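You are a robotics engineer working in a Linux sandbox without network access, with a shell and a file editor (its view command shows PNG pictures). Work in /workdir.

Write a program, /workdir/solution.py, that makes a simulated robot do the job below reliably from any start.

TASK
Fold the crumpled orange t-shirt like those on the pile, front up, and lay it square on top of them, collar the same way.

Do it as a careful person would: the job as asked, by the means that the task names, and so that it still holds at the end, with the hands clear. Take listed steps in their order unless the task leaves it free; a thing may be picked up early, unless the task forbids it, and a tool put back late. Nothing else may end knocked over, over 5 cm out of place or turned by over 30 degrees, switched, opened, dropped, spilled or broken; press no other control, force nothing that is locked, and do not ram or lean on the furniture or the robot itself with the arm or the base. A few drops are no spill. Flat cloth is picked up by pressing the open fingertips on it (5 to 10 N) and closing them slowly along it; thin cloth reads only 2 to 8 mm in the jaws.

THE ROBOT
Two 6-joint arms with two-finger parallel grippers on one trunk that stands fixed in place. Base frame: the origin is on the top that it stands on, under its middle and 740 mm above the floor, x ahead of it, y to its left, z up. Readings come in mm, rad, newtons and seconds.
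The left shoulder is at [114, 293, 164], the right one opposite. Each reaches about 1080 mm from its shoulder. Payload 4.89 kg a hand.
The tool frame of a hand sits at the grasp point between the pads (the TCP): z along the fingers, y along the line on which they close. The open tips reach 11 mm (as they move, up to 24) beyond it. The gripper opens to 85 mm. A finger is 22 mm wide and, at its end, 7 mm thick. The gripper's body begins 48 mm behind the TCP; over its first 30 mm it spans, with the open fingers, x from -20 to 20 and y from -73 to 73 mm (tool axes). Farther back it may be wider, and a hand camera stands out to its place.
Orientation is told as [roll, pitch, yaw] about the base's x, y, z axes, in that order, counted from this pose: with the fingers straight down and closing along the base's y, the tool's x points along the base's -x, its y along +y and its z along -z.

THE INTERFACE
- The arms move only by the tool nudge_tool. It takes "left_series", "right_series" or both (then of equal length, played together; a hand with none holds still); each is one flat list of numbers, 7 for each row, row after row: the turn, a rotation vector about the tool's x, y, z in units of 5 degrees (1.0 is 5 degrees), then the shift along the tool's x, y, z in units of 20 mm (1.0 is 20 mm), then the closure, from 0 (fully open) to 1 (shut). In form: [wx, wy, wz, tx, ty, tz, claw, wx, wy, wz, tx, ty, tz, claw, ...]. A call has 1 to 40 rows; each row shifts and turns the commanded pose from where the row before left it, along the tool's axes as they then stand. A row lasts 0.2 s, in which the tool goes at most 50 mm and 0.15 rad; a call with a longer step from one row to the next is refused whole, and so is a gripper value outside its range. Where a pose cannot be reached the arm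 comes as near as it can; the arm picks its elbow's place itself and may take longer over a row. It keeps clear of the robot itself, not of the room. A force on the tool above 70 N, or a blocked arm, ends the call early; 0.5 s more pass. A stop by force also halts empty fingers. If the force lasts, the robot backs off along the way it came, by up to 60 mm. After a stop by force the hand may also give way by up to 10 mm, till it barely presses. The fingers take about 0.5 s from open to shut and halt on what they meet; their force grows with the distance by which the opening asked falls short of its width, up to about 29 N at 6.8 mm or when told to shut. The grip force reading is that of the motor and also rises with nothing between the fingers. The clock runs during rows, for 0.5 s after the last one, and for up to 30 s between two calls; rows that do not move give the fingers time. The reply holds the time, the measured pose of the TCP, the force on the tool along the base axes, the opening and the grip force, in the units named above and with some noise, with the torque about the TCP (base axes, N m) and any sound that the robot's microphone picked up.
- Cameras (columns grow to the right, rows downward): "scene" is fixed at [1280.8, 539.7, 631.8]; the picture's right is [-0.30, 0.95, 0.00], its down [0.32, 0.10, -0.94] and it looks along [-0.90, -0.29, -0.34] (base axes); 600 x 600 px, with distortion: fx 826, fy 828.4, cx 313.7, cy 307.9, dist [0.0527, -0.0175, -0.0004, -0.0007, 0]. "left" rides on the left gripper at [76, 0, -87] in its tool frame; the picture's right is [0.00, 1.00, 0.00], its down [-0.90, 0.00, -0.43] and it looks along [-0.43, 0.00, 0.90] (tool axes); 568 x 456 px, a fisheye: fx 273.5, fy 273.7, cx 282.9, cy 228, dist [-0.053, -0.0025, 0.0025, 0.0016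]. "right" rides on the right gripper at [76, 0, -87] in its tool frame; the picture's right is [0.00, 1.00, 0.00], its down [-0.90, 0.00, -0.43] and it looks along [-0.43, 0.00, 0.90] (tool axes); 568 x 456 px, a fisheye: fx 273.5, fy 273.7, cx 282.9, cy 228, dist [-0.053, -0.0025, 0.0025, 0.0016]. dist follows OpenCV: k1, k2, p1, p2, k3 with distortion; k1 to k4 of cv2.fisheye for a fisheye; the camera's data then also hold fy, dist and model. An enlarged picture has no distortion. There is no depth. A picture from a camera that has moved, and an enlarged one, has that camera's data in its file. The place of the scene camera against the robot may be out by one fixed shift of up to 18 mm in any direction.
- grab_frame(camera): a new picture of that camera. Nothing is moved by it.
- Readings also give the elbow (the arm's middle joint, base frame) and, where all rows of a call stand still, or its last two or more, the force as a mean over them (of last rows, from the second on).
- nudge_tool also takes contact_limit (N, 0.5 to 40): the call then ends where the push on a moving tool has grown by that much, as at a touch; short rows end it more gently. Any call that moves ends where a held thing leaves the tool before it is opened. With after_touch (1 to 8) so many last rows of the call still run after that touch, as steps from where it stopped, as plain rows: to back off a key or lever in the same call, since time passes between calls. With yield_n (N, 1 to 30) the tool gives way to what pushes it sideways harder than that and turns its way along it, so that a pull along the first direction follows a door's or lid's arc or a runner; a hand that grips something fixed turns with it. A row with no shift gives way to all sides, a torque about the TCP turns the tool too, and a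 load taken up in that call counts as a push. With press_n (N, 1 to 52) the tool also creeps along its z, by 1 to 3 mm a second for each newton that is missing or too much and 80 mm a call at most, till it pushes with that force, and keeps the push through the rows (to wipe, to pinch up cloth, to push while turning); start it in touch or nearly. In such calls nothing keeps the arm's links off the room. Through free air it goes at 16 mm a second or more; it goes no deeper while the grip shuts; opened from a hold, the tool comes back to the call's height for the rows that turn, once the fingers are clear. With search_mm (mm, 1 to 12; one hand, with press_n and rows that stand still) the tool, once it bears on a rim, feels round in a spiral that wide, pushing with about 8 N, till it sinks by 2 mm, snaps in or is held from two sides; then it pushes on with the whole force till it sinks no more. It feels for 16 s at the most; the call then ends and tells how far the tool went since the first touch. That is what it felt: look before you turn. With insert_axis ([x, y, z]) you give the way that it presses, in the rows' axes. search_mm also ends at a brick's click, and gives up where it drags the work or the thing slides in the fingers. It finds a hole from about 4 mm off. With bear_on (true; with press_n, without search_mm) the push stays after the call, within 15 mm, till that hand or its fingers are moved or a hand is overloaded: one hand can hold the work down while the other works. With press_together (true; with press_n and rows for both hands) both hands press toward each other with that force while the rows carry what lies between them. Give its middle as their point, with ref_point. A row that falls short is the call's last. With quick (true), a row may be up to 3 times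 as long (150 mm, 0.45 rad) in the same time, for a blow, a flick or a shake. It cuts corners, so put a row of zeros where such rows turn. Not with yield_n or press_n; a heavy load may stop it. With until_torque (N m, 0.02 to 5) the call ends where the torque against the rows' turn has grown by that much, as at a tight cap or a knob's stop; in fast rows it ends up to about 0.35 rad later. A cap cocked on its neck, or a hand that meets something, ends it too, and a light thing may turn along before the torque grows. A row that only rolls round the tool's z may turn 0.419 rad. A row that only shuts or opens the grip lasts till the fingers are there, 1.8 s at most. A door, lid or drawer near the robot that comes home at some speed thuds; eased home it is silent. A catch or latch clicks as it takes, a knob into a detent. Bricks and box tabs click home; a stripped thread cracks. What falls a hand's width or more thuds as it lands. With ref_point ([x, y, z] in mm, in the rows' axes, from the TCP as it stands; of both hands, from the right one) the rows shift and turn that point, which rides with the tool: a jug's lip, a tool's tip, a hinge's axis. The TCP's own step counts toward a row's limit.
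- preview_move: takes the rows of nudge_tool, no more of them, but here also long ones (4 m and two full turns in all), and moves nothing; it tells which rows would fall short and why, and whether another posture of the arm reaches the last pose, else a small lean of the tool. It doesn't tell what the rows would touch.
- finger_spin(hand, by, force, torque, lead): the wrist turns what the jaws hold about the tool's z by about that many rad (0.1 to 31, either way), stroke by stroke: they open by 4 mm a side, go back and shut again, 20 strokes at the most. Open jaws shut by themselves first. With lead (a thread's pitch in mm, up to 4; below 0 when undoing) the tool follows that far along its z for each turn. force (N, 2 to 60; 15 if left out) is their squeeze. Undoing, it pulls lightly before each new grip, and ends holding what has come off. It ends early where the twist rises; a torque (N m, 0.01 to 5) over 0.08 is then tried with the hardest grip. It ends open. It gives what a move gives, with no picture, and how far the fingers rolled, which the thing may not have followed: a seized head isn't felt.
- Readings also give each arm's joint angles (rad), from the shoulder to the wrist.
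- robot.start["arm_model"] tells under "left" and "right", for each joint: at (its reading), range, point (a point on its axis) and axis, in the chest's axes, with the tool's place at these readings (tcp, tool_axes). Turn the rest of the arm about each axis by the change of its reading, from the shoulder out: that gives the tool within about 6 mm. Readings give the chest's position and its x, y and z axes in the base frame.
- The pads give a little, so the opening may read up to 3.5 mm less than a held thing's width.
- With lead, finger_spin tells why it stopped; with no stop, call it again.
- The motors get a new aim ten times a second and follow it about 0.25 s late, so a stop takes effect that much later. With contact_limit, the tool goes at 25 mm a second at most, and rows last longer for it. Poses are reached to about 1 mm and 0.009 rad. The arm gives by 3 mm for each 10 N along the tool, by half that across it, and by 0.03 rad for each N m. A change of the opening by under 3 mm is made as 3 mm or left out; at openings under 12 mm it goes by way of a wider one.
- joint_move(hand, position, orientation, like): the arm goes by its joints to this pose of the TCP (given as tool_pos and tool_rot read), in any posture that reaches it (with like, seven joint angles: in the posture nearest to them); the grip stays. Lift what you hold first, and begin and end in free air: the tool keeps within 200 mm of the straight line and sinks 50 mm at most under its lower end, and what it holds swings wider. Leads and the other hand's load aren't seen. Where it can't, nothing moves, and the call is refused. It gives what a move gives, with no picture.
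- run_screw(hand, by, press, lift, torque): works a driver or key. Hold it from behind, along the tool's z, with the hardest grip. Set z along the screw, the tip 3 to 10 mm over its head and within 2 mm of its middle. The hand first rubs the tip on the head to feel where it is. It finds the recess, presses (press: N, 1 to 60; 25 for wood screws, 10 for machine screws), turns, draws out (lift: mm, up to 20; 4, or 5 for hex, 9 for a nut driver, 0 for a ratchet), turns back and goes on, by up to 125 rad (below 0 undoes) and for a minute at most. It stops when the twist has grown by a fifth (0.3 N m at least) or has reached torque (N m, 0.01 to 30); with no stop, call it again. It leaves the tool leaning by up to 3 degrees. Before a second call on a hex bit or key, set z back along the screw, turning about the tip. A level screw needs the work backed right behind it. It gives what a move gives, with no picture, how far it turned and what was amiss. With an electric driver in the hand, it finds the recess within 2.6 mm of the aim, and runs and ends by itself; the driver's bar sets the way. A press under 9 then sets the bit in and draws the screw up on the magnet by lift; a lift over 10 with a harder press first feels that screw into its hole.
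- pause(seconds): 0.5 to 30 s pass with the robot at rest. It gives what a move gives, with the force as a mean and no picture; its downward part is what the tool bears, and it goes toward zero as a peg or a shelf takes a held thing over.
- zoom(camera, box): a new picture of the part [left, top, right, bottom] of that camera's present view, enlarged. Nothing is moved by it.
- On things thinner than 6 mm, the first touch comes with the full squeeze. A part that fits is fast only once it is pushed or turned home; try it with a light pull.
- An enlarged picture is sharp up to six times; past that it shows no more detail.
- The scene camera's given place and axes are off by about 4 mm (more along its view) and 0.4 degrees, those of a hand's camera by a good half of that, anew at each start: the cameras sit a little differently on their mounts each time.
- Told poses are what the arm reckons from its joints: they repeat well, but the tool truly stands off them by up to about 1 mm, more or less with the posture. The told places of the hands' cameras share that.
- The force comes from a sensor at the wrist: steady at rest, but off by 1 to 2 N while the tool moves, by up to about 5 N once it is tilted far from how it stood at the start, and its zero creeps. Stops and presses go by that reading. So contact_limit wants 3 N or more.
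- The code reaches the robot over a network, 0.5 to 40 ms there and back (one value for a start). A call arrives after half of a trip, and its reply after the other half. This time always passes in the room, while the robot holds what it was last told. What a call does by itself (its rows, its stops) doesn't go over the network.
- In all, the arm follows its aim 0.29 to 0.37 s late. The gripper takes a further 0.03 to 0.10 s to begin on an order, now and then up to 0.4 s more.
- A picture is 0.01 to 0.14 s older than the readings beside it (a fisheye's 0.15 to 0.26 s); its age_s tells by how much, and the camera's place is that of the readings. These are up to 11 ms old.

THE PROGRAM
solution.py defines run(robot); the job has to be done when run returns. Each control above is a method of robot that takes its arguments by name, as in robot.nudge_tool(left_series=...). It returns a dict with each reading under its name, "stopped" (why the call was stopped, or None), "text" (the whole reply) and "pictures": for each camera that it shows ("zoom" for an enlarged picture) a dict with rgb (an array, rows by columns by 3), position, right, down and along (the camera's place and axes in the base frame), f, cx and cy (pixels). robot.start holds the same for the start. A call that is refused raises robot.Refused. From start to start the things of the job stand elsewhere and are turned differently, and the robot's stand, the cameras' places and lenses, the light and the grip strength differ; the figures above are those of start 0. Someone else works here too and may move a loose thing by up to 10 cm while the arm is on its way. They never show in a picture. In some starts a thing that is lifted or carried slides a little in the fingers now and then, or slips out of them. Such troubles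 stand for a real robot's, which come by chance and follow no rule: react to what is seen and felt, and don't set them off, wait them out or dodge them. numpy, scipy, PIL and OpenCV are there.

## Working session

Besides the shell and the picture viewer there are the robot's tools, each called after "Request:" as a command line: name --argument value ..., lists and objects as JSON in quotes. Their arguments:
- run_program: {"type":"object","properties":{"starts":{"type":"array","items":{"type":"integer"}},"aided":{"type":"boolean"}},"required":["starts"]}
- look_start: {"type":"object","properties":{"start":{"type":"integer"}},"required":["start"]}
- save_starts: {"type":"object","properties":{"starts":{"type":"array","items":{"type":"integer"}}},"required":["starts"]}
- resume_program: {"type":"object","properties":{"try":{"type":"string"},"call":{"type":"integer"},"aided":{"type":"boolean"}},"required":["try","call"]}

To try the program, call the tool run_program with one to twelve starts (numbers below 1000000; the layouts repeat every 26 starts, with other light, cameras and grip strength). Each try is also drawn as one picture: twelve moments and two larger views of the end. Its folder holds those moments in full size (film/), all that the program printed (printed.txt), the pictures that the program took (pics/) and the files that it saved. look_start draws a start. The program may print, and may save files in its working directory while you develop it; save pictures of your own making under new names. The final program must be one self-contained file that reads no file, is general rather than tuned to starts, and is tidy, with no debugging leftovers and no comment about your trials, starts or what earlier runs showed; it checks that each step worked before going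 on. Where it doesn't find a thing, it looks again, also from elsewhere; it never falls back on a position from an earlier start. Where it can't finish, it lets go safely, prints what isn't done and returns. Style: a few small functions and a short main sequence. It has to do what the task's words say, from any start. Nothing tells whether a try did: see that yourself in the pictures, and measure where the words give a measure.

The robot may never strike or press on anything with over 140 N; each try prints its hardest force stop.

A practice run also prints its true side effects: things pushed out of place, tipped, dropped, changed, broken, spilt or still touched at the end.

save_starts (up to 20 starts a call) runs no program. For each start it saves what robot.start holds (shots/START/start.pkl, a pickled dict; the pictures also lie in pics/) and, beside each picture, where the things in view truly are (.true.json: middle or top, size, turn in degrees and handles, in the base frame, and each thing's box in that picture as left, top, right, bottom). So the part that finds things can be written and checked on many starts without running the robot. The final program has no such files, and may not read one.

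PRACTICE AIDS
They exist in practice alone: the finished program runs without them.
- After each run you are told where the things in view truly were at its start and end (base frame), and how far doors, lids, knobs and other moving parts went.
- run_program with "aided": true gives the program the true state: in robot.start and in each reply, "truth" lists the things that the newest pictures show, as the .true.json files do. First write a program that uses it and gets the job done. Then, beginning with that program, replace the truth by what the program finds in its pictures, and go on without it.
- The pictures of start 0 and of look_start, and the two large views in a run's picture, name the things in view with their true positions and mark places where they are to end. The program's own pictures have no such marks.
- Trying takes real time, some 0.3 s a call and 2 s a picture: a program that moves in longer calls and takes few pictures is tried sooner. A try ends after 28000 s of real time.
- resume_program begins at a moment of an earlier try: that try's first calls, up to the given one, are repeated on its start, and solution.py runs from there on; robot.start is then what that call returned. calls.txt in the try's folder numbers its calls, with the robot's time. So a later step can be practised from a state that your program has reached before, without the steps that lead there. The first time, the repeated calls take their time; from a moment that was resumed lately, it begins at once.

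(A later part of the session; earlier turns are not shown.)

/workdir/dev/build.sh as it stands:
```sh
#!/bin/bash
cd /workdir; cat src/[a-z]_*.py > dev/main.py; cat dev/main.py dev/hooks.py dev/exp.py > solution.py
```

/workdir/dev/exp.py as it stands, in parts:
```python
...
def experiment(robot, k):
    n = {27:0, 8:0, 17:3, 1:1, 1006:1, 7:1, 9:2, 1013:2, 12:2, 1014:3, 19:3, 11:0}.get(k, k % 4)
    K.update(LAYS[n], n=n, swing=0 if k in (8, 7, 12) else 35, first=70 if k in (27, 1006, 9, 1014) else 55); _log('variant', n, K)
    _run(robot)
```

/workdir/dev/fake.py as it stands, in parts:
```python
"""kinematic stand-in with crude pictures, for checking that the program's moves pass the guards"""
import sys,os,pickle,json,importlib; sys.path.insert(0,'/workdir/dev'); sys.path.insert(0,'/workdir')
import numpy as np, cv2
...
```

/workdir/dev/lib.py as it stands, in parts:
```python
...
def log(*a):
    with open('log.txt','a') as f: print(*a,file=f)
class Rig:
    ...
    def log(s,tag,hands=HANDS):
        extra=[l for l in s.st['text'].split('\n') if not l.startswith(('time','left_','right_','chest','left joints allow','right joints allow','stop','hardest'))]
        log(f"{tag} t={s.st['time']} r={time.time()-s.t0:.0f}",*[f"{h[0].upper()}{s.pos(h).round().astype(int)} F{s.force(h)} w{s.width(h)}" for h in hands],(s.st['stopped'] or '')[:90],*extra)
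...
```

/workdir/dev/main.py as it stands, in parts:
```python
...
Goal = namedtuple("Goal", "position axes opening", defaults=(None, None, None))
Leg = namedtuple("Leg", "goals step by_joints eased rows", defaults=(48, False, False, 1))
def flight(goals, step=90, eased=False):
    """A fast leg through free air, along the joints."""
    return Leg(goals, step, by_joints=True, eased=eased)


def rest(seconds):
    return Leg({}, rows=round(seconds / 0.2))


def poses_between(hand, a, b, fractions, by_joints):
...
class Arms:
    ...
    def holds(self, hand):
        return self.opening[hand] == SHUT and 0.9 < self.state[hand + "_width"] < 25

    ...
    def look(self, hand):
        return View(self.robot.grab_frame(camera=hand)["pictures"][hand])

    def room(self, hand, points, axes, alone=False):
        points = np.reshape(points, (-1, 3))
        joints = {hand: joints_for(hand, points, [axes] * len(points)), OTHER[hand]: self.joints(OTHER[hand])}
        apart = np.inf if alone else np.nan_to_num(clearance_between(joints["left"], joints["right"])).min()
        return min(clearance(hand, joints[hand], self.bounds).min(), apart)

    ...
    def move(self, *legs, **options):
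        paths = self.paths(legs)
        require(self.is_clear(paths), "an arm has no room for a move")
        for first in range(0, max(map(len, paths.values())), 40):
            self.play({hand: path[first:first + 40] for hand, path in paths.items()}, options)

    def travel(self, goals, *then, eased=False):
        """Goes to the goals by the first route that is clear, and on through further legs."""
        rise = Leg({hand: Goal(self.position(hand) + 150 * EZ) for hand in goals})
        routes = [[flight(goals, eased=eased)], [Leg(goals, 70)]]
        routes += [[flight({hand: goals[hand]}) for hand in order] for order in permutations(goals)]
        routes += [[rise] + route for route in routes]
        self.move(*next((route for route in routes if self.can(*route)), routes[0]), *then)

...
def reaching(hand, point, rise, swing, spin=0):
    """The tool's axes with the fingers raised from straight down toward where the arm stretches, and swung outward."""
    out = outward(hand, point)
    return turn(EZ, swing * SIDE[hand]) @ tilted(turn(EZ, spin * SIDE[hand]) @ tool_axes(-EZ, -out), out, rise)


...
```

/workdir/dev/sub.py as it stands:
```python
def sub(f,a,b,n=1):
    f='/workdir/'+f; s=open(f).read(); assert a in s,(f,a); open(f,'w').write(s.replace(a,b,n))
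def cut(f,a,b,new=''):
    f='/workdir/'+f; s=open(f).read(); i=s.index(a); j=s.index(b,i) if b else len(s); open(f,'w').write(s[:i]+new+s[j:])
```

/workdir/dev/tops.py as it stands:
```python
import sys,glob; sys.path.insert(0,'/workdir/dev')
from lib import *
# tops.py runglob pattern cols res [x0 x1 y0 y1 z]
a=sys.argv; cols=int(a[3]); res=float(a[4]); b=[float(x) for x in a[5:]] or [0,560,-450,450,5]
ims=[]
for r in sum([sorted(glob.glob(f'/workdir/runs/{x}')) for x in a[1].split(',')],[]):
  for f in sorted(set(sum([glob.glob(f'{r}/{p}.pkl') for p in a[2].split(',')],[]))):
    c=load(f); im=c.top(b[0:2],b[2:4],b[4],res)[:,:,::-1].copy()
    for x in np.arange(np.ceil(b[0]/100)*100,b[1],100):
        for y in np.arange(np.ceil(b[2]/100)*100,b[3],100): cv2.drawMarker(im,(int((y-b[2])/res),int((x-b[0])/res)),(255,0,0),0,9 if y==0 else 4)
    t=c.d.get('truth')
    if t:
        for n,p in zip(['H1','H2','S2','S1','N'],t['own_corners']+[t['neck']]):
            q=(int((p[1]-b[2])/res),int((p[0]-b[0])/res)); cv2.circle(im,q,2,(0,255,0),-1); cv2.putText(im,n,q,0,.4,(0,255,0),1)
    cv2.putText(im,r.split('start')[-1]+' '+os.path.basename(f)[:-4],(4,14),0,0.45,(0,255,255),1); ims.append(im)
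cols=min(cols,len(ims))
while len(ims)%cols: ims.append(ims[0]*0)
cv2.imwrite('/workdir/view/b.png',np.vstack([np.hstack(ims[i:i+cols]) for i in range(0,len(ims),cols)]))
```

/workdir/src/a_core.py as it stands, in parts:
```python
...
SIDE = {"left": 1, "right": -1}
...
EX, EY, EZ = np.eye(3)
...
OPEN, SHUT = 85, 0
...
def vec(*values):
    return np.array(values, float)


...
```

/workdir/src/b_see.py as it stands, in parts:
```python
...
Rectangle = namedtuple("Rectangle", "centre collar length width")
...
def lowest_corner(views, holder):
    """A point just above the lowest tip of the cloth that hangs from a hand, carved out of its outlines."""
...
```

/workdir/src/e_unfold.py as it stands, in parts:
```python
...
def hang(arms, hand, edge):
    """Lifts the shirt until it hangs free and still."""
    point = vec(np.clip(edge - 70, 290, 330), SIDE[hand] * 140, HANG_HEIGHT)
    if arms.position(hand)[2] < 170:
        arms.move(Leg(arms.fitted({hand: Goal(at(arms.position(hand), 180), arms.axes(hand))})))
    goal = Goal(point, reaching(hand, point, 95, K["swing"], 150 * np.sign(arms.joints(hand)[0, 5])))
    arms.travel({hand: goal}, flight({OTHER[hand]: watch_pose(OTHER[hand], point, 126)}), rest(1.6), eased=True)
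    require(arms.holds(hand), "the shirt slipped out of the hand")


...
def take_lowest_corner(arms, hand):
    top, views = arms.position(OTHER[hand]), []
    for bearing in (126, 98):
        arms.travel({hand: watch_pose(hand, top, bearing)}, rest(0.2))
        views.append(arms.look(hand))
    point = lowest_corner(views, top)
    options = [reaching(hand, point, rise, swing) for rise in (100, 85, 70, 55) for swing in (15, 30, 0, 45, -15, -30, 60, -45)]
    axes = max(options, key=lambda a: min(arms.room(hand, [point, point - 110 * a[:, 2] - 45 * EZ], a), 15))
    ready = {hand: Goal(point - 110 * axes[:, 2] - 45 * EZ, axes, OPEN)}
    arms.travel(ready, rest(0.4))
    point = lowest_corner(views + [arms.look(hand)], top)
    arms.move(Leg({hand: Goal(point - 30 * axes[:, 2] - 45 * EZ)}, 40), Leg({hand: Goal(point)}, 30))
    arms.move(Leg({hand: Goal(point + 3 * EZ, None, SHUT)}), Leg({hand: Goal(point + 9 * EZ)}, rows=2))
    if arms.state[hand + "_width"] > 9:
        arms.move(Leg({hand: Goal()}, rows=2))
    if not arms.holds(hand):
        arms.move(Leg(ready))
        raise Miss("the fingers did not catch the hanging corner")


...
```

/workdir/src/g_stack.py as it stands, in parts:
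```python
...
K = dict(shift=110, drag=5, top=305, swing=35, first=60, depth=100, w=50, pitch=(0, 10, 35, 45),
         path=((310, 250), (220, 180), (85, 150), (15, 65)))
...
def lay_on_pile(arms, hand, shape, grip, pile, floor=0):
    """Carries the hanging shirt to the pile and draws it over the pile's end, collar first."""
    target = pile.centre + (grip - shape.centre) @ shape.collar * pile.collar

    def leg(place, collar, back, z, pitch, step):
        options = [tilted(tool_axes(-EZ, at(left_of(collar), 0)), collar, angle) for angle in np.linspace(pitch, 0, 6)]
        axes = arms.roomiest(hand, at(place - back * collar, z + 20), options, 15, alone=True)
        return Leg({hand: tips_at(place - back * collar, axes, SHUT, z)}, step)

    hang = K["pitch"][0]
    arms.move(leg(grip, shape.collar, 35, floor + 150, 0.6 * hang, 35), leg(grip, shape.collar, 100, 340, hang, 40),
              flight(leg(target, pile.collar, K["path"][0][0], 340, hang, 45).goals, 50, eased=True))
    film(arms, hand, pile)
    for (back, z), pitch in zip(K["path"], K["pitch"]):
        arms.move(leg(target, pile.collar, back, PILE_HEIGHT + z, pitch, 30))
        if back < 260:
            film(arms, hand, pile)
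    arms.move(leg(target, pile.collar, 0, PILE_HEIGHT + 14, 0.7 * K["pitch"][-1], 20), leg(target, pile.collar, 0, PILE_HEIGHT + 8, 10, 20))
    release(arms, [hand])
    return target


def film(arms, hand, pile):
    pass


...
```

```bash
cd /workdir && python - <<'EOF'
import sys,re; sys.path.insert(0,'/workdir/dev')
from sub import *
f='src/e_unfold.py'
sub(f,"290, 330), SIDE[hand] * 140","290, 320), SIDE[hand] * 165")
cut(f,"    options = [reaching(hand, point, rise, swing)","    if not arms.holds(hand):\n        arms.move(Leg(ready))",'''    options = [reaching(hand, point, rise, swing) for rise in (95, 85, 70, 55, 40) for swing in (0, 15, -15)]
    axes = max(options, key=lambda a: min(arms.room(hand, np.linspace(point, point - 110 * a[:, 2] - 45 * EZ, 4), a), 35))
    ready = {hand: Goal(point - 110 * axes[:, 2] - 45 * EZ, axes, OPEN)}
    arms.travel(ready, rest(0.4))
    with suppress(Setback):
        point = lowest_corner(views + [arms.look(hand)], top)
        arms.move(Leg({hand: Goal(point - 30 * axes[:, 2] - 45 * EZ)}, 40), Leg({hand: Goal(point)}, 30))
        arms.move(Leg({hand: Goal(point + 3 * EZ, None, SHUT)}), Leg({hand: Goal(point + 9 * EZ)}, rows=2))
        if arms.state[hand + "_width"] > 9:
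            arms.move(Leg({hand: Goal()}, rows=2))
''')
sub('dev/exp.py',"else 35","else 28")
EOF
bash dev/build.sh; time python dev/fake.py 27 8 17 1 1006 7 9 1013 12 1014 19 11 23 4 2>&1 | cut -c1-330; sed -n '/== spread/,/== lay_on/p' /tmp/f_start27/log.txt | grep -v " p[0-9]" | cut -c1-150
```

```text
27 465 inspect END 179.2
8 410 inspect END 177.8
17 465 inspect END 177.8
1 465 inspect END 178.8
1006 410 inspect END 178.2
7 465 inspect END 178.0
9 465 inspect END 177.4
1013 410 inspect END 176.8
12 410 inspect END 177.2
1014 410 inspect END 177.6
19 365 inspect END 176.8
11 685 inspect END 182.6   !! a place is out of reach   !! a place is out of reach
Starting again: an arm has no room for a move
23 685 take_collar END 118.8   !! an arm has no room for a move ('right', 'front', -32, '20/45', array([ 452.5, -408. ,  359.5]), array([-0.2,  0.3,  1.3,  0.6,  1.8, -1.8])) ('between', np.float64(112.00892626112358))
4 315 inspect END 178.6
== spread_diagonal
  #17 mv4 t=15.6 r=1 R[325 -94 180] F[0. 0. 0.] w4  
  #18 mv31 t=22.4 r=1 L[461  29 334] F[0. 0. 0.] w85.0 R[ 320 -165 1020] F[0. 0. 0.] w4  
  #20 mv2 t=23.4 r=1 L[461  29 334] F[0. 0. 0.] w85.0  
  #22 mv3 t=24.6 r=1 L[353  72 334] F[0. 0. 0.] w85.0  
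  lowest_corner -> [ 237.5 -140.6 352. ]
  #24 mv11 t=27.4 r=1 L[181 -46 297] F[0. 0. 0.] w85.0  
  lowest_corner -> [ 237.7 -139. 356. ]
  #27 mv4 t=28.8 r=1 L[ 238 -139  356] F[0. 0. 0.] w85.0  
  #28 mv3 t=30.0 r=1 L[ 238 -139  365] F[0. 0. 0.] w4  
  #29 mv14 t=33.4 r=1 L[300 335 620] F[0. 0. 0.] w4 R[ 300 -335  620] F[0. 0. 0.] w4  
  #31 mv14 t=36.8 r=1 L[300 390 620] F[0. 0. 0.] w4 R[ 300 -390  620] F[0. 0. 0.] w4  
  stretch -> 780.6
  spread_diagonal -> right
== lay_yoke
  #33 mv20 t=41.4 r=1 L[400 297 399] F[0. 0. 0.] w4 R[ 400 -397   50] F[0. 0. 0.] w4  
  #34 mv7 t=43.4 r=1 R[ 400 -412  148] F[0. 0. 0.] w40.0  
== take_shoulder
  #35 mv8 t=45.6 r=1 R[ 340 -130  400] F[0. 0. 0.] w85.0  
  find_neck -> (([250., -32.]), np.int64(-156), (1.0))
  #37 mv10 t=48.2 r=2 R[223 190  26] F[0. 0. 0.] w45.0  
  #39 mv6 t=50.0 r=2 R[224 190  25] F[0. 0. 0.] w4  
  #40 mv9 t=52.4 r=2 R[223  80 440] F[0. 0. 0.] w4  
  #42 mv9 t=54.8 r=2 L[330 275 610] F[0. 0. 0.] w4 R[ 330 -275  610] F[0. 0. 0.] w4  
  #44 mv19 t=59.2 r=2 L[330 318 610] F[0. 0. 0.] w4 R[ 330 -318  610] F[0. 0. 0.] w4  
  stretch -> 636.8
== lay_open
  #46 mv26 t=65.0 r=2 L[200 312  65] F[0. 0. 0.] w4 R[ 200 -312   65] F[0. 0. 0.] w4  
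  #47 mv7 t=67.0 r=2 L[247 296 138] F[0. 0. 0.] w40.0 R[ 247 -296  138] F[0. 0. 0.] w40.0  
== take_side
  #48 mv8 t=69.2 r=2 L[380 190 430] F[0. 0. 0.] w85.0 R[ 380 -190  430] F[0. 0. 0.] w85.0  
  fold_line -> {'left': ([348.1, 309. ]), 'right': ([ 354.7, -285. ])}
  #51 mv9 t=71.6 r=2 L[348 309  26] F[0. 0. 0.] w45.0 R[ 355 -285   26] F[0. 0. 0.] w45.0  
  #52 mv6 t=73.4 r=2 L[348 308  25] F[0. 0. 0.] w4 R[ 355 -284   25] F[0. 0. 0.] w4  
  take_side -> True
  #53 mv11 t=76.2 r=2 L[330 304 610] F[0. 0. 0.] w4 R[ 330 -304  610] F[0. 0. 0.] w4  
  #54 mv19 t=80.6 r=2 L[330 316 610] F[0. 0. 0.] w4 R[ 330 -316  610] F[0. 0. 0.] w4  
  stretch -> 631.1
== fold_sides
  #55 mv31 t=87.4 r=2 L[410 424  32] F[0. 0. 0.] w4 R[ 410 -204   32] F[0. 0. 0.] w4  
  #56 mv7 t=89.4 r=2 L[448 424 118] F[0. 0. 0.] w40.0 R[ 448 -204  118] F[0. 0. 0.] w40.0  
== take_cross_fold
  #57 mv8 t=91.6 r=2 L[380 190 430] F[0. 0. 0.] w85.0 R[ 380 -190  430] F[0. 0. 0.] w85.0  
  folded_shape -> Rectangle(centre=([271.4, 92.2]), collar=([0., 1.]), length=666.7, width=283.9)
  fill 0.9866298722889167
  #60 mv10 t=94.2 r=3 L[160 124  26] F[0. 0. 0.] w45.0 R[382 122  26] F[0. 0. 0.] w45.0  
  #61 mv6 t=96.0 r=3 L[161 124  25] F[0. 0. 0.] w4 R[383 122  25] F[0. 0. 0.] w4  
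  take_cross_fold -> [-0. -1.]
== fold_half
  #62 mv24 t=101.4 r=3 L[161 129  34] F[0. 0. 0.] w4 R[383 127  34] F[0. 0. 0.] w4  
  #63 mv7 t=103.4 r=3 L[161 129 134] F[0. 0. 0.] w40.0 R[383 127 134] F[0. 0. 0.] w40.0  
  #64 mv8 t=105.6 r=3 L[380 190 430] F[0. 0. 0.] w85.0 R[ 380 -190  430] F[0. 0. 0.] w85.0  
  #67 mv9 t=108.0 r=3 L[425 690 440] F[0. 0. 0.] w85.0  
  folded_shape -> Rectangle(centre=([262. , 727.5]), collar=([-1., -0.]), length=363.9, width=286.8)
== take_collar
  #69 mv9 t=110.4 r=3 L[380 190 430] F[0. 0. 0.] w85.0 R[ 380 -190  430] F[0. 0. 0.] w85.0  
  folded_shape -> Rectangle(centre=([269.4, -38.4]), collar=([-0., -1.]), length=362.0, width=283.1)
  fill 0.9287899963938441
  #72 mv4 t=111.8 r=4 R[ 450 -500  420] F[0. 0. 0.] w85.0  
  #73 mv14 t=115.2 r=4 L[ 269 -119   27] F[0. 0. 0.] w50.0  
  #74 mv6 t=117.0 r=4 L[ 268 -119   27] F[0. 0. 0.] w4  
  take_collar -> (Rectangle(centre=([269.4, -38.4]), collar=([-0., -1.]), length=362.0, width=283.1), ([ 268.8, -119.4]))
== lay_on_pile
real	0m56.992s
user	0m55.559s
sys	0m2.501s
```

```bash
cd /workdir && python - <<'EOF'
import sys,re; sys.path.insert(0,'/workdir/dev')
from sub import *
f='src/g_stack.py'
cut(f,"    arms.move(leg(grip, shape.collar, 35","    film(arms, hand, pile)\n    for","""    lift, start = leg(grip, shape.collar, 100, 340, hang, 40), leg(target, pile.collar, K["path"][0][0], 340, hang, 45)
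    (place,), (axes,) = poses_between(hand, lift.goals[hand], start.goals[hand], vec(0.5), True)
    halfway = Goal(np.minimum(place, vec(arms.bounds[1] - 290, np.inf, np.inf)), axes)
    arms.move(leg(grip, shape.collar, 35, floor + 150, 0.6 * hang, 35), lift, flight({hand: halfway}, 50), flight(start.goals, 50))
""")
EOF
bash dev/build.sh; time python dev/fake.py 27 17 1 1014 19 11 23 2>&1 | cut -c1-330; sed -n '/== lay_on/,/== insp/p' /tmp/f_start11/log.txt | grep -v " p[0-9]" | cut -c1-150 | head -14
```

```text
27 465 inspect END 178.0
17 465 inspect END 176.8
1 465 inspect END 177.8
1014 410 inspect END 176.6
19 365 inspect END 175.8
11 685 inspect END 180.4   !! a place is out of reach   !! a place is out of reach
Starting again: an arm has no room for a move
23 685 take_collar END 118.8   !! an arm has no room for a move ('right', 'front', -33, '19/39', array([ 453.9, -395.8,  359.4]), array([-0.1,  0.3,  1.3,  0.6,  1.8, -1.8])) ('between', np.float64(112.00892626112358))
== lay_on_pile
  #75 mv39 t=126.8 r=3 R[-100 -646  364] F[0. 0. 0.] w4  
  !! a place is out of reach
  !! a place is out of reach
  #77 mv11 t=129.6 r=3 L[ 450 -200  300] F[0. 0. 0.] w85.0  
  #82 mv2 t=130.6 r=3 R[-100 -646  313] F[0. 0. 0.] w4  
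  #83 mv4 t=132.0 r=3 R[ -14 -647  242] F[0. 0. 0.] w4  
  #87 mv5 t=133.6 r=3 R[ 111 -650  208] F[0. 0. 0.] w4  
  #91 mv4 t=135.0 r=3 R[ 188 -651  127] F[0. 0. 0.] w4  
  #95 mv4 t=136.4 r=3 R[ 206 -652   70] F[0. 0. 0.] w4  
  #96 mv7 t=138.4 r=3 R[ 195 -651  170] F[0. 0. 0.] w40.0  
  lay_on_pile -> [ 210. -651.6]
== inspect
== lay_on_pile
real	0m30.295s
user	0m29.296s
sys	0m1.567s
```

```bash
cd /workdir && sed -i 's/1006:1/1008:1/; s/(8, 7, 12)/(8, 7, 26)/; s/(27, 1006, 9, 1014)/(27, 1008, 9, 1014)/' dev/exp.py && bash dev/build.sh && python dev/fake.py 1008 26 | cut -c1-200
```

```text
1008 465 inspect END 178.2
26 410 inspect END 176.2
```

Request:
run_program --starts '[27,8,17,1,1008,7,9,1013,26,1014,19,11]' --aided true

```text
start 27: the program ran to its end; ended at 76 s after 54 calls; force stops 0; side effects: none; picture: runs/019_start27/film.png
truly, at the start (base frame, mm): orange t-shirt middle [245.0, 21.0, 41.0], its own corners (two of the hem, then the upper outer ends) [[281.0, 12.0, 2.0], [353.0, 74.0, 2.0], [227.0, 77.0, 1.0], [342.0, -94.0, 1.0]], the middle of its top edge [236.0, 26.0, 3.0], 14% lying open
truly, at the end (base frame, mm): orange t-shirt middle [318.0, -25.0, -12.0], its own corners (two of the hem, then the upper outer ends) [[472.0, 296.0, -64.0], [208.0, 341.0, 2.0], [148.0, -176.0, 1.0], [492.0, -199.0, -192.0]], the middle of its top edge [303.0, -329.0, 2.0], 62% lying open
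truly, parts that move: lunch box lid turns from 0 (shut) to 105 (open) degrees: -0 at the start, -0 to -0 on the way, -0 at the end
Starting again: the cloth is not where it should lie
Starting again: an arm has no room for a move

start 8: the program ran to its end; ended at 74 s after 54 calls; force stops 0; side effects: none; picture: runs/019_start8/film.png
truly, at the start (base frame, mm): orange t-shirt middle [185.0, 113.0, 41.0], its own corners (two of the hem, then the upper outer ends) [[220.0, 103.0, 2.0], [295.0, 160.0, 2.0], [170.0, 171.0, 1.0], [274.0, -7.0, 1.0]], the middle of its top edge [176.0, 119.0, 3.0], 14% lying open; folded orange t-shirt middle [211.0, 724.0, 29.0], turned 91.0 degrees
truly, at the end (base frame, mm): orange t-shirt middle [286.0, -21.0, -15.0], its own corners (two of the hem, then the upper outer ends) [[425.0, 323.0, -70.0], [170.0, 340.0, 3.0], [128.0, -176.0, 1.0], [426.0, -180.0, -209.0]], the middle of its top edge [279.0, -329.0, 2.0], 56% lying open
truly, parts that move: lunch box lid turns from 0 (shut) to 105 (open) degrees: -0 at the start, -0 to -0 on the way, -0 at the end
Starting again: the cloth is not where it should lie
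Starting again: an arm has no room for a move

start 17: the program ran to its end; ended at 194 s after 159 calls; force stops 0; side effects: none; picture: runs/019_start17/film.png
truly, at the start (base frame, mm): orange t-shirt middle [225.0, 95.0, 41.0], its own corners (two of the hem, then the upper outer ends) [[259.0, 79.0, 2.0], [341.0, 126.0, 2.0], [219.0, 154.0, 1.0], [296.0, -36.0, 1.0]], the middle of its top edge [217.0, 102.0, 3.0], 14% lying open
truly, at the end (base frame, mm): orange t-shirt middle [351.0, 680.0, -2.0], its own corners (two of the hem, then the upper outer ends) [[516.0, 626.0, -248.0], [445.0, 691.0, -259.0], [191.0, 634.0, 54.0], [204.0, 721.0, 55.0]], the middle of its top edge [186.0, 664.0, 61.0], 19% lying open; folded orange t-shirt middle [261.0, 674.0, 29.0], turned 91.0 degrees; folded orange t-shirt middle [244.0, 669.0, 9.0], turned 89.0 degrees
truly, parts that move: lunch box lid turns from 0 (shut) to 105 (open) degrees: -0 at the start, -0 to -0 on the way, -0 at the end

start 1: the program ran to its end; ended at 87 s after 61 calls; force stops 0; side effects: none; picture: runs/019_start1/film.png
truly, at the start (base frame, mm): orange t-shirt middle [245.0, 20.0, 41.0], its own corners (two of the hem, then the upper outer ends) [[281.0, 12.0, 2.0], [353.0, 74.0, 2.0], [227.0, 77.0, 1.0], [342.0, -94.0, 1.0]], the middle of its top edge [236.0, 26.0, 3.0], 14% lying open
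truly, at the end (base frame, mm): orange t-shirt middle [315.0, -34.0, -11.0], its own corners (two of the hem, then the upper outer ends) [[475.0, 293.0, -83.0], [178.0, 330.0, 32.0], [139.0, -177.0, 1.0], [480.0, -223.0, -184.0]], the middle of its top edge [289.0, -336.0, 2.0], 63% lying open
truly, parts that move: lunch box lid turns from 0 (shut) to 105 (open) degrees: -0 at the start, -0 to -0 on the way, -0 at the end
Starting again: the cloth is not where it should lie

start 1008: the program ran to its end; ended at 218 s after 178 calls; force stops 0; side effects: none; picture: runs/019_start1008/film.png
truly, at the start (base frame, mm): orange t-shirt middle [269.0, 92.0, 41.0], its own corners (two of the hem, then the upper outer ends) [[306.0, 89.0, 2.0], [368.0, 160.0, 2.0], [243.0, 146.0, 1.0], [380.0, -7.0, 1.0]], the middle of its top edge [259.0, 96.0, 3.0], 14% lying open
truly, at the end (base frame, mm): orange t-shirt middle [355.0, 677.0, 55.0], its own corners (two of the hem, then the upper outer ends) [[365.0, 684.0, 42.0], [318.0, 729.0, 48.0], [203.0, 628.0, 48.0], [344.0, 634.0, 40.0]], the middle of its top edge [169.0, 679.0, 41.0], 19% lying open; folded orange t-shirt middle [261.0, 674.0, 29.0], turned 91.0 degrees; folded orange t-shirt middle [244.0, 669.0, 9.0], turned 89.0 degrees
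truly, parts that move: lunch box lid turns from 0 (shut) to 105 (open) degrees: -0 at the start, -0 to -0 on the way, -0 at the end
Starting again: the shirt slipped out of a hand

start 7: the program ran to its end; ended at 89 s after 55 calls; force stops 0; side effects: ww tee is still touched; picture: runs/019_start7/film.png
truly, at the start (base frame, mm): orange t-shirt middle [218.0, 92.0, 41.0], its own corners (two of the hem, then the upper outer ends) [[248.0, 70.0, 2.0], [338.0, 98.0, 2.0], [224.0, 151.0, 1.0], [260.0, -51.0, 1.0]], the middle of its top edge [211.0, 101.0, 3.0], 14% lying open
truly, at the end (base frame, mm): orange t-shirt middle [241.0, -35.0, 55.0], its own corners (two of the hem, then the upper outer ends) [[171.0, 341.0, 101.0], [421.0, 317.0, 3.0], [490.0, -205.0, -35.0], [259.0, -199.0, 14.0]], the middle of its top edge [183.0, -350.0, 56.0], 58% lying open; lunch box lid middle [-152.0, -389.0, 67.0], turned to -0.0 degrees (shut 0.0, open 105.0); lunch box middle [-155.0, -390.0, 22.0], turned 102.0 degrees; folded orange t-shirt middle [261.0, 674.0, 29.0], turned 91.0 degrees; folded orange t-shirt middle [244.0, 669.0, 9.0], turned 89.0 degrees
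truly, parts that move: lunch box lid turns from 0 (shut) to 105 (open) degrees: -0 at the start, -0 to -0 on the way, -0 at the end
Starting again: an arm fell short

start 9: the program ran to its end; ended at 141 s after 84 calls; force stops 0; side effects: ww tee is still touched; picture: runs/019_start9/film.png
truly, at the start (base frame, mm): orange t-shirt middle [267.0, 93.0, 41.0], its own corners (two of the hem, then the upper outer ends) [[299.0, 74.0, 2.0], [386.0, 113.0, 2.0], [267.0, 153.0, 1.0], [326.0, -44.0, 1.0]], the middle of its top edge [260.0, 101.0, 3.0], 14% lying open
truly, at the end (base frame, mm): orange t-shirt middle [334.0, -54.0, 483.0], its own corners (two of the hem, then the upper outer ends) [[329.0, 359.0, 572.0], [280.0, -8.0, 485.0], [408.0, -210.0, 202.0], [293.0, -99.0, 417.0]], the middle of its top edge [324.0, -341.0, 534.0], 16% lying open
truly, parts that move: lunch box lid turns from 0 (shut) to 105 (open) degrees: -0 at the start, -0 to -0 on the way, -0 at the end
Starting again: an arm fell short
Starting again: an arm has no room for a move

start 1013: the program ran to its end; ended at 90 s after 59 calls; force stops 0; side effects: ww tee is still touched; picture: runs/019_start1013/film.png
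truly, at the start (base frame, mm): orange t-shirt middle [242.0, 87.0, 41.0], its own corners (two of the hem, then the upper outer ends) [[273.0, 66.0, 2.0], [361.0, 101.0, 2.0], [244.0, 146.0, 1.0], [294.0, -53.0, 1.0]], the middle of its top edge [235.0, 95.0, 3.0], 14% lying open
truly, at the end (base frame, mm): orange t-shirt middle [355.0, -127.0, 107.0], its own corners (two of the hem, then the upper outer ends) [[298.0, -79.0, 6.0], [366.0, 259.0, 7.0], [183.0, -74.0, 1.0], [367.0, -328.0, 399.0]], the middle of its top edge [334.0, -355.0, 118.0], 29% lying open
Starting again: an arm fell short
Starting again: the shoulders do not lie open

start 26: the program ran to its end; ended at 117 s after 76 calls; force stops 0; side effects: ww tee is still touched; picture: runs/019_start26/film.png
truly, at the start (base frame, mm): orange t-shirt middle [235.0, 122.0, 41.0], its own corners (two of the hem, then the upper outer ends) [[269.0, 109.0, 2.0], [349.0, 159.0, 2.0], [225.0, 181.0, 1.0], [313.0, -5.0, 1.0]], the middle of its top edge [226.0, 129.0, 3.0], 14% lying open
truly, at the end (base frame, mm): orange t-shirt middle [353.0, 97.0, 97.0], its own corners (two of the hem, then the upper outer ends) [[438.0, -222.0, -21.0], [416.0, -6.0, 2.0], [374.0, 296.0, 367.0], [147.0, 66.0, 2.0]], the middle of its top edge [304.0, 319.0, 112.0], 28% lying open
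truly, parts that move: lunch box lid turns from 0 (shut) to 105 (open) degrees: -0 at the start, -0 to -0 on the way, -0 at the end
Starting again: the cloth is not where it should lie
Starting again: the shoulders do not lie open

start 1014: the program ran to its end; ended at 77 s after 54 calls; force stops 0; side effects: none; picture: runs/019_start1014/film.png
truly, at the start (base frame, mm): orange t-shirt middle [235.0, 122.0, 41.0], its own corners (two of the hem, then the upper outer ends) [[269.0, 109.0, 2.0], [349.0, 159.0, 2.0], [225.0, 181.0, 1.0], [313.0, -5.0, 1.0]], the middle of its top edge [226.0, 129.0, 3.0], 14% lying open
truly, at the end (base frame, mm): orange t-shirt middle [284.0, -37.0, -13.0], its own corners (two of the hem, then the upper outer ends) [[425.0, 304.0, -66.0], [185.0, 321.0, 20.0], [126.0, -212.0, 4.0], [440.0, -191.0, -197.0]], the middle of its top edge [269.0, -339.0, 2.0], 55% lying open
truly, parts that move: lunch box lid turns from 0 (shut) to 105 (open) degrees: -0 at the start, -0 to -0 on the way, -0 at the end
Starting again: the cloth is not where it should lie
Starting again: an arm has no room for a move

start 19: the program ran to its end; ended at 182 s after 158 calls; force stops 0; side effects: none; picture: runs/019_start19/film.png
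truly, at the start (base frame, mm): orange t-shirt middle [158.0, -2.0, 41.0], its own corners (two of the hem, then the upper outer ends) [[184.0, -28.0, 2.0], [277.0, -11.0, 2.0], [171.0, 56.0, 1.0], [181.0, -149.0, 1.0]], the middle of its top edge [152.0, 8.0, 3.0], 14% lying open
truly, at the end (base frame, mm): orange t-shirt middle [309.0, 685.0, -20.0], its own corners (two of the hem, then the upper outer ends) [[399.0, 649.0, -316.0], [417.0, 754.0, -258.0], [326.0, 757.0, 47.0], [367.0, 579.0, -62.0]], the middle of its top edge [117.0, 724.0, 41.0], 18% lying open; folded orange t-shirt middle [147.0, 674.0, 29.0], turned 91.0 degrees

start 11: the program ran to its end; ended at 217 s after 156 calls; force stops 0; side effects: ww tee is still touched; picture: runs/019_start11/film.png
truly, at the start (base frame, mm): orange t-shirt middle [187.0, -9.0, 41.0], its own corners (two of the hem, then the upper outer ends) [[149.0, -10.0, 2.0], [96.0, -87.0, 2.0], [218.0, -59.0, 1.0], [65.0, 78.0, 1.0]], the middle of its top edge [197.0, -11.0, 3.0], 14% lying open; lunch box lid middle [552.0, 390.0, 67.0], turned to -0.0 degrees (shut 0.0, open 105.0); lunch box middle [555.0, 390.0, 22.0], turned -78.0 degrees
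truly, at the end (base frame, mm): orange t-shirt middle [80.0, -644.0, 54.0], its own corners (two of the hem, then the upper outer ends) [[184.0, -504.0, 14.0], [203.0, -657.0, 45.0], [215.0, -643.0, 66.0], [-4.0, -593.0, 56.0]], the middle of its top edge [171.0, -702.0, 53.0], 25% lying open; folded orange t-shirt middle [139.0, -674.0, 29.0], turned -89.0 degrees
truly, parts that move: lunch box lid turns from 0 (shut) to 105 (open) degrees: -0 at the start, -0 to -0 on the way, -0 at the end
```

```bash
cd /workdir; cat > dev/brief.sh <<'EOF'
#!/bin/bash
for d in /workdir/runs/$1_*; do echo -n "${d##*start}: "; grep -E "^==|!!|stretch ->|END|fold_line|side_line|find_neck|folded_shape|^lay" $d/log.txt | tail -n +4 | sed -E 's/folded_shape -> Rectangle.*length=/[/; s/ width=//; s/(side_line|fold_line) -> .*/\1/; s/np.int64//; s/stretch ->//; s/find_neck ->//; s/ +/ /g; s/== (.{9}).*/\1/; s/== //' | cut -c1-70 | tr '\n' ';' | cut -c1-${2:-800}; echo; done
EOF
bash dev/brief.sh 019; python dev/tops.py '019_*' 'p*_left_take_side*' 4 2.2 0 520 -420 420 5
```

```text
1: spread_di; 820.7;lay_yoke;take_shou; (([246., -56.]), (-146), (4.3)); 648.9;lay_open;take_side; !! the cloth is not where it should lie;END 87.0;

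1008: spread_di; !! the shirt slipped out of a hand;spread_di; 799.4;lay_yoke;take_shou; (([236., -58.]), (-144), (1.5)); 611.2;lay_open;take_side; fold_line; 641.5;fold_side;take_cros; [687.4,274.7);fold_half; [357.2,282.5);take_coll; [346.9,302.1);lay_on_pi;inspect;lay 2;lay_on_pi;inspect;lay 3;lay_on_pi;inspect;END 217.7;

1013: spread_di; 801.1;lay_yoke;take_shou; (([232., 38.]), (-154), (4.5)); !! an arm fell short;spread_di; 796.6;lay_yoke;take_shou; (([324., 196.]), (168), (2.7)); !! the shoulders do not lie open;END 89.7;

1014: spread_di; 786.5;lay_yoke;take_shou; (([214., -80.]), (-152), (2.1)); 638.9;lay_open;take_side; !! the cloth is not where it should lie;pick_up; !! an arm has no room for a move ('right', 'table', 17, '11/12', arra;END 77.3;

11: spread_di; 678.5; 832.6;lay_yoke;take_shou; (([266., 30.]), (158), (1.2)); 609.5;lay_open;take_side; side_line; 588.3;lay_open;take_side; fold_line; 629.2;fold_side;take_cros; [667.7,280.2);fold_half; [366.4,282.6);take_coll; [355.9,299.9);lay_on_pi; !! a place is out of reach; !! a place is out of reach;inspect;lay 1;lay_on_pi;inspect;END 216.7;

17: spread_di; 781.4;lay_yoke;take_shou; (([228., -72.]), (-144), (2.0)); 627.5;lay_open;take_side; fold_line; 644.6;fold_side;take_cros; [680.2,271.5);fold_half; [355.5,281.0);take_coll; [339.6,292.1);lay_on_pi;inspect;lay 0;lay_on_pi;inspect;lay 1;lay_on_pi;inspect;END 194.2;

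19: spread_di; 767.4;lay_yoke;take_shou; (([232., -44.]), (-148), (4.0)); 620.3;lay_open;take_side; fold_line; 666.8;fold_side;take_cros; [639.0,261.7);fold_half; [350.9,280.4);take_coll; [346.5,258.7);lay_on_pi;inspect;lay 0;lay_on_pi;inspect;lay 1;lay_on_pi;inspect;END 182.3;

26: spread_di; 792.5;lay_yoke;take_shou; (([234., -56.]), (-142), (2.8)); 645.1;lay_open;take_side; !! the cloth is not where it should lie;pick_up;spread_di; 742.5;lay_yoke;take_shou; (([ 382., -206.]), (-144), (3.4)); !! the shoulders do not lie open;END 117.4;

27: spread_di; 800.5;lay_yoke;take_shou; (([236., -80.]), (-150), (3.3)); 653.8;lay_open;take_side; !! the cloth is not where it should lie;pick_up; !! an arm has no room for a move ('right', 'table', 17, '11/12', arra;END 76.0;

7: spread_di; 807.1;lay_yoke;take_shou; (([240., -50.]), (-148), (1.4)); 633.1;lay_open;take_side; side_line; 645.4;lay_open; !! an arm fell short;END 88.9;

8: spread_di; 797.2;lay_yoke;take_shou; (([232., -56.]), (-146), (4.8)); 635.7;lay_open;take_side; !! the cloth is not where it should lie;pick_up; !! an arm has no room for a move ('right', 'table', 20, '11/12', arra;END 74.0;

9: spread_di; 824.7;lay_yoke;take_shou; (([234., -72.]), (-152), (3.6)); 646.2;lay_open; !! an arm fell short;spread_di; 807.3;lay_yoke;take_shou; (([352., -98.]), (-146), (2.5)); 611.2;lay_open;take_side; side_line; 707.5;lay_open; !! an arm has no room for a move ('left', 'foot', -11, '21/26', array;END 141.3;
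```

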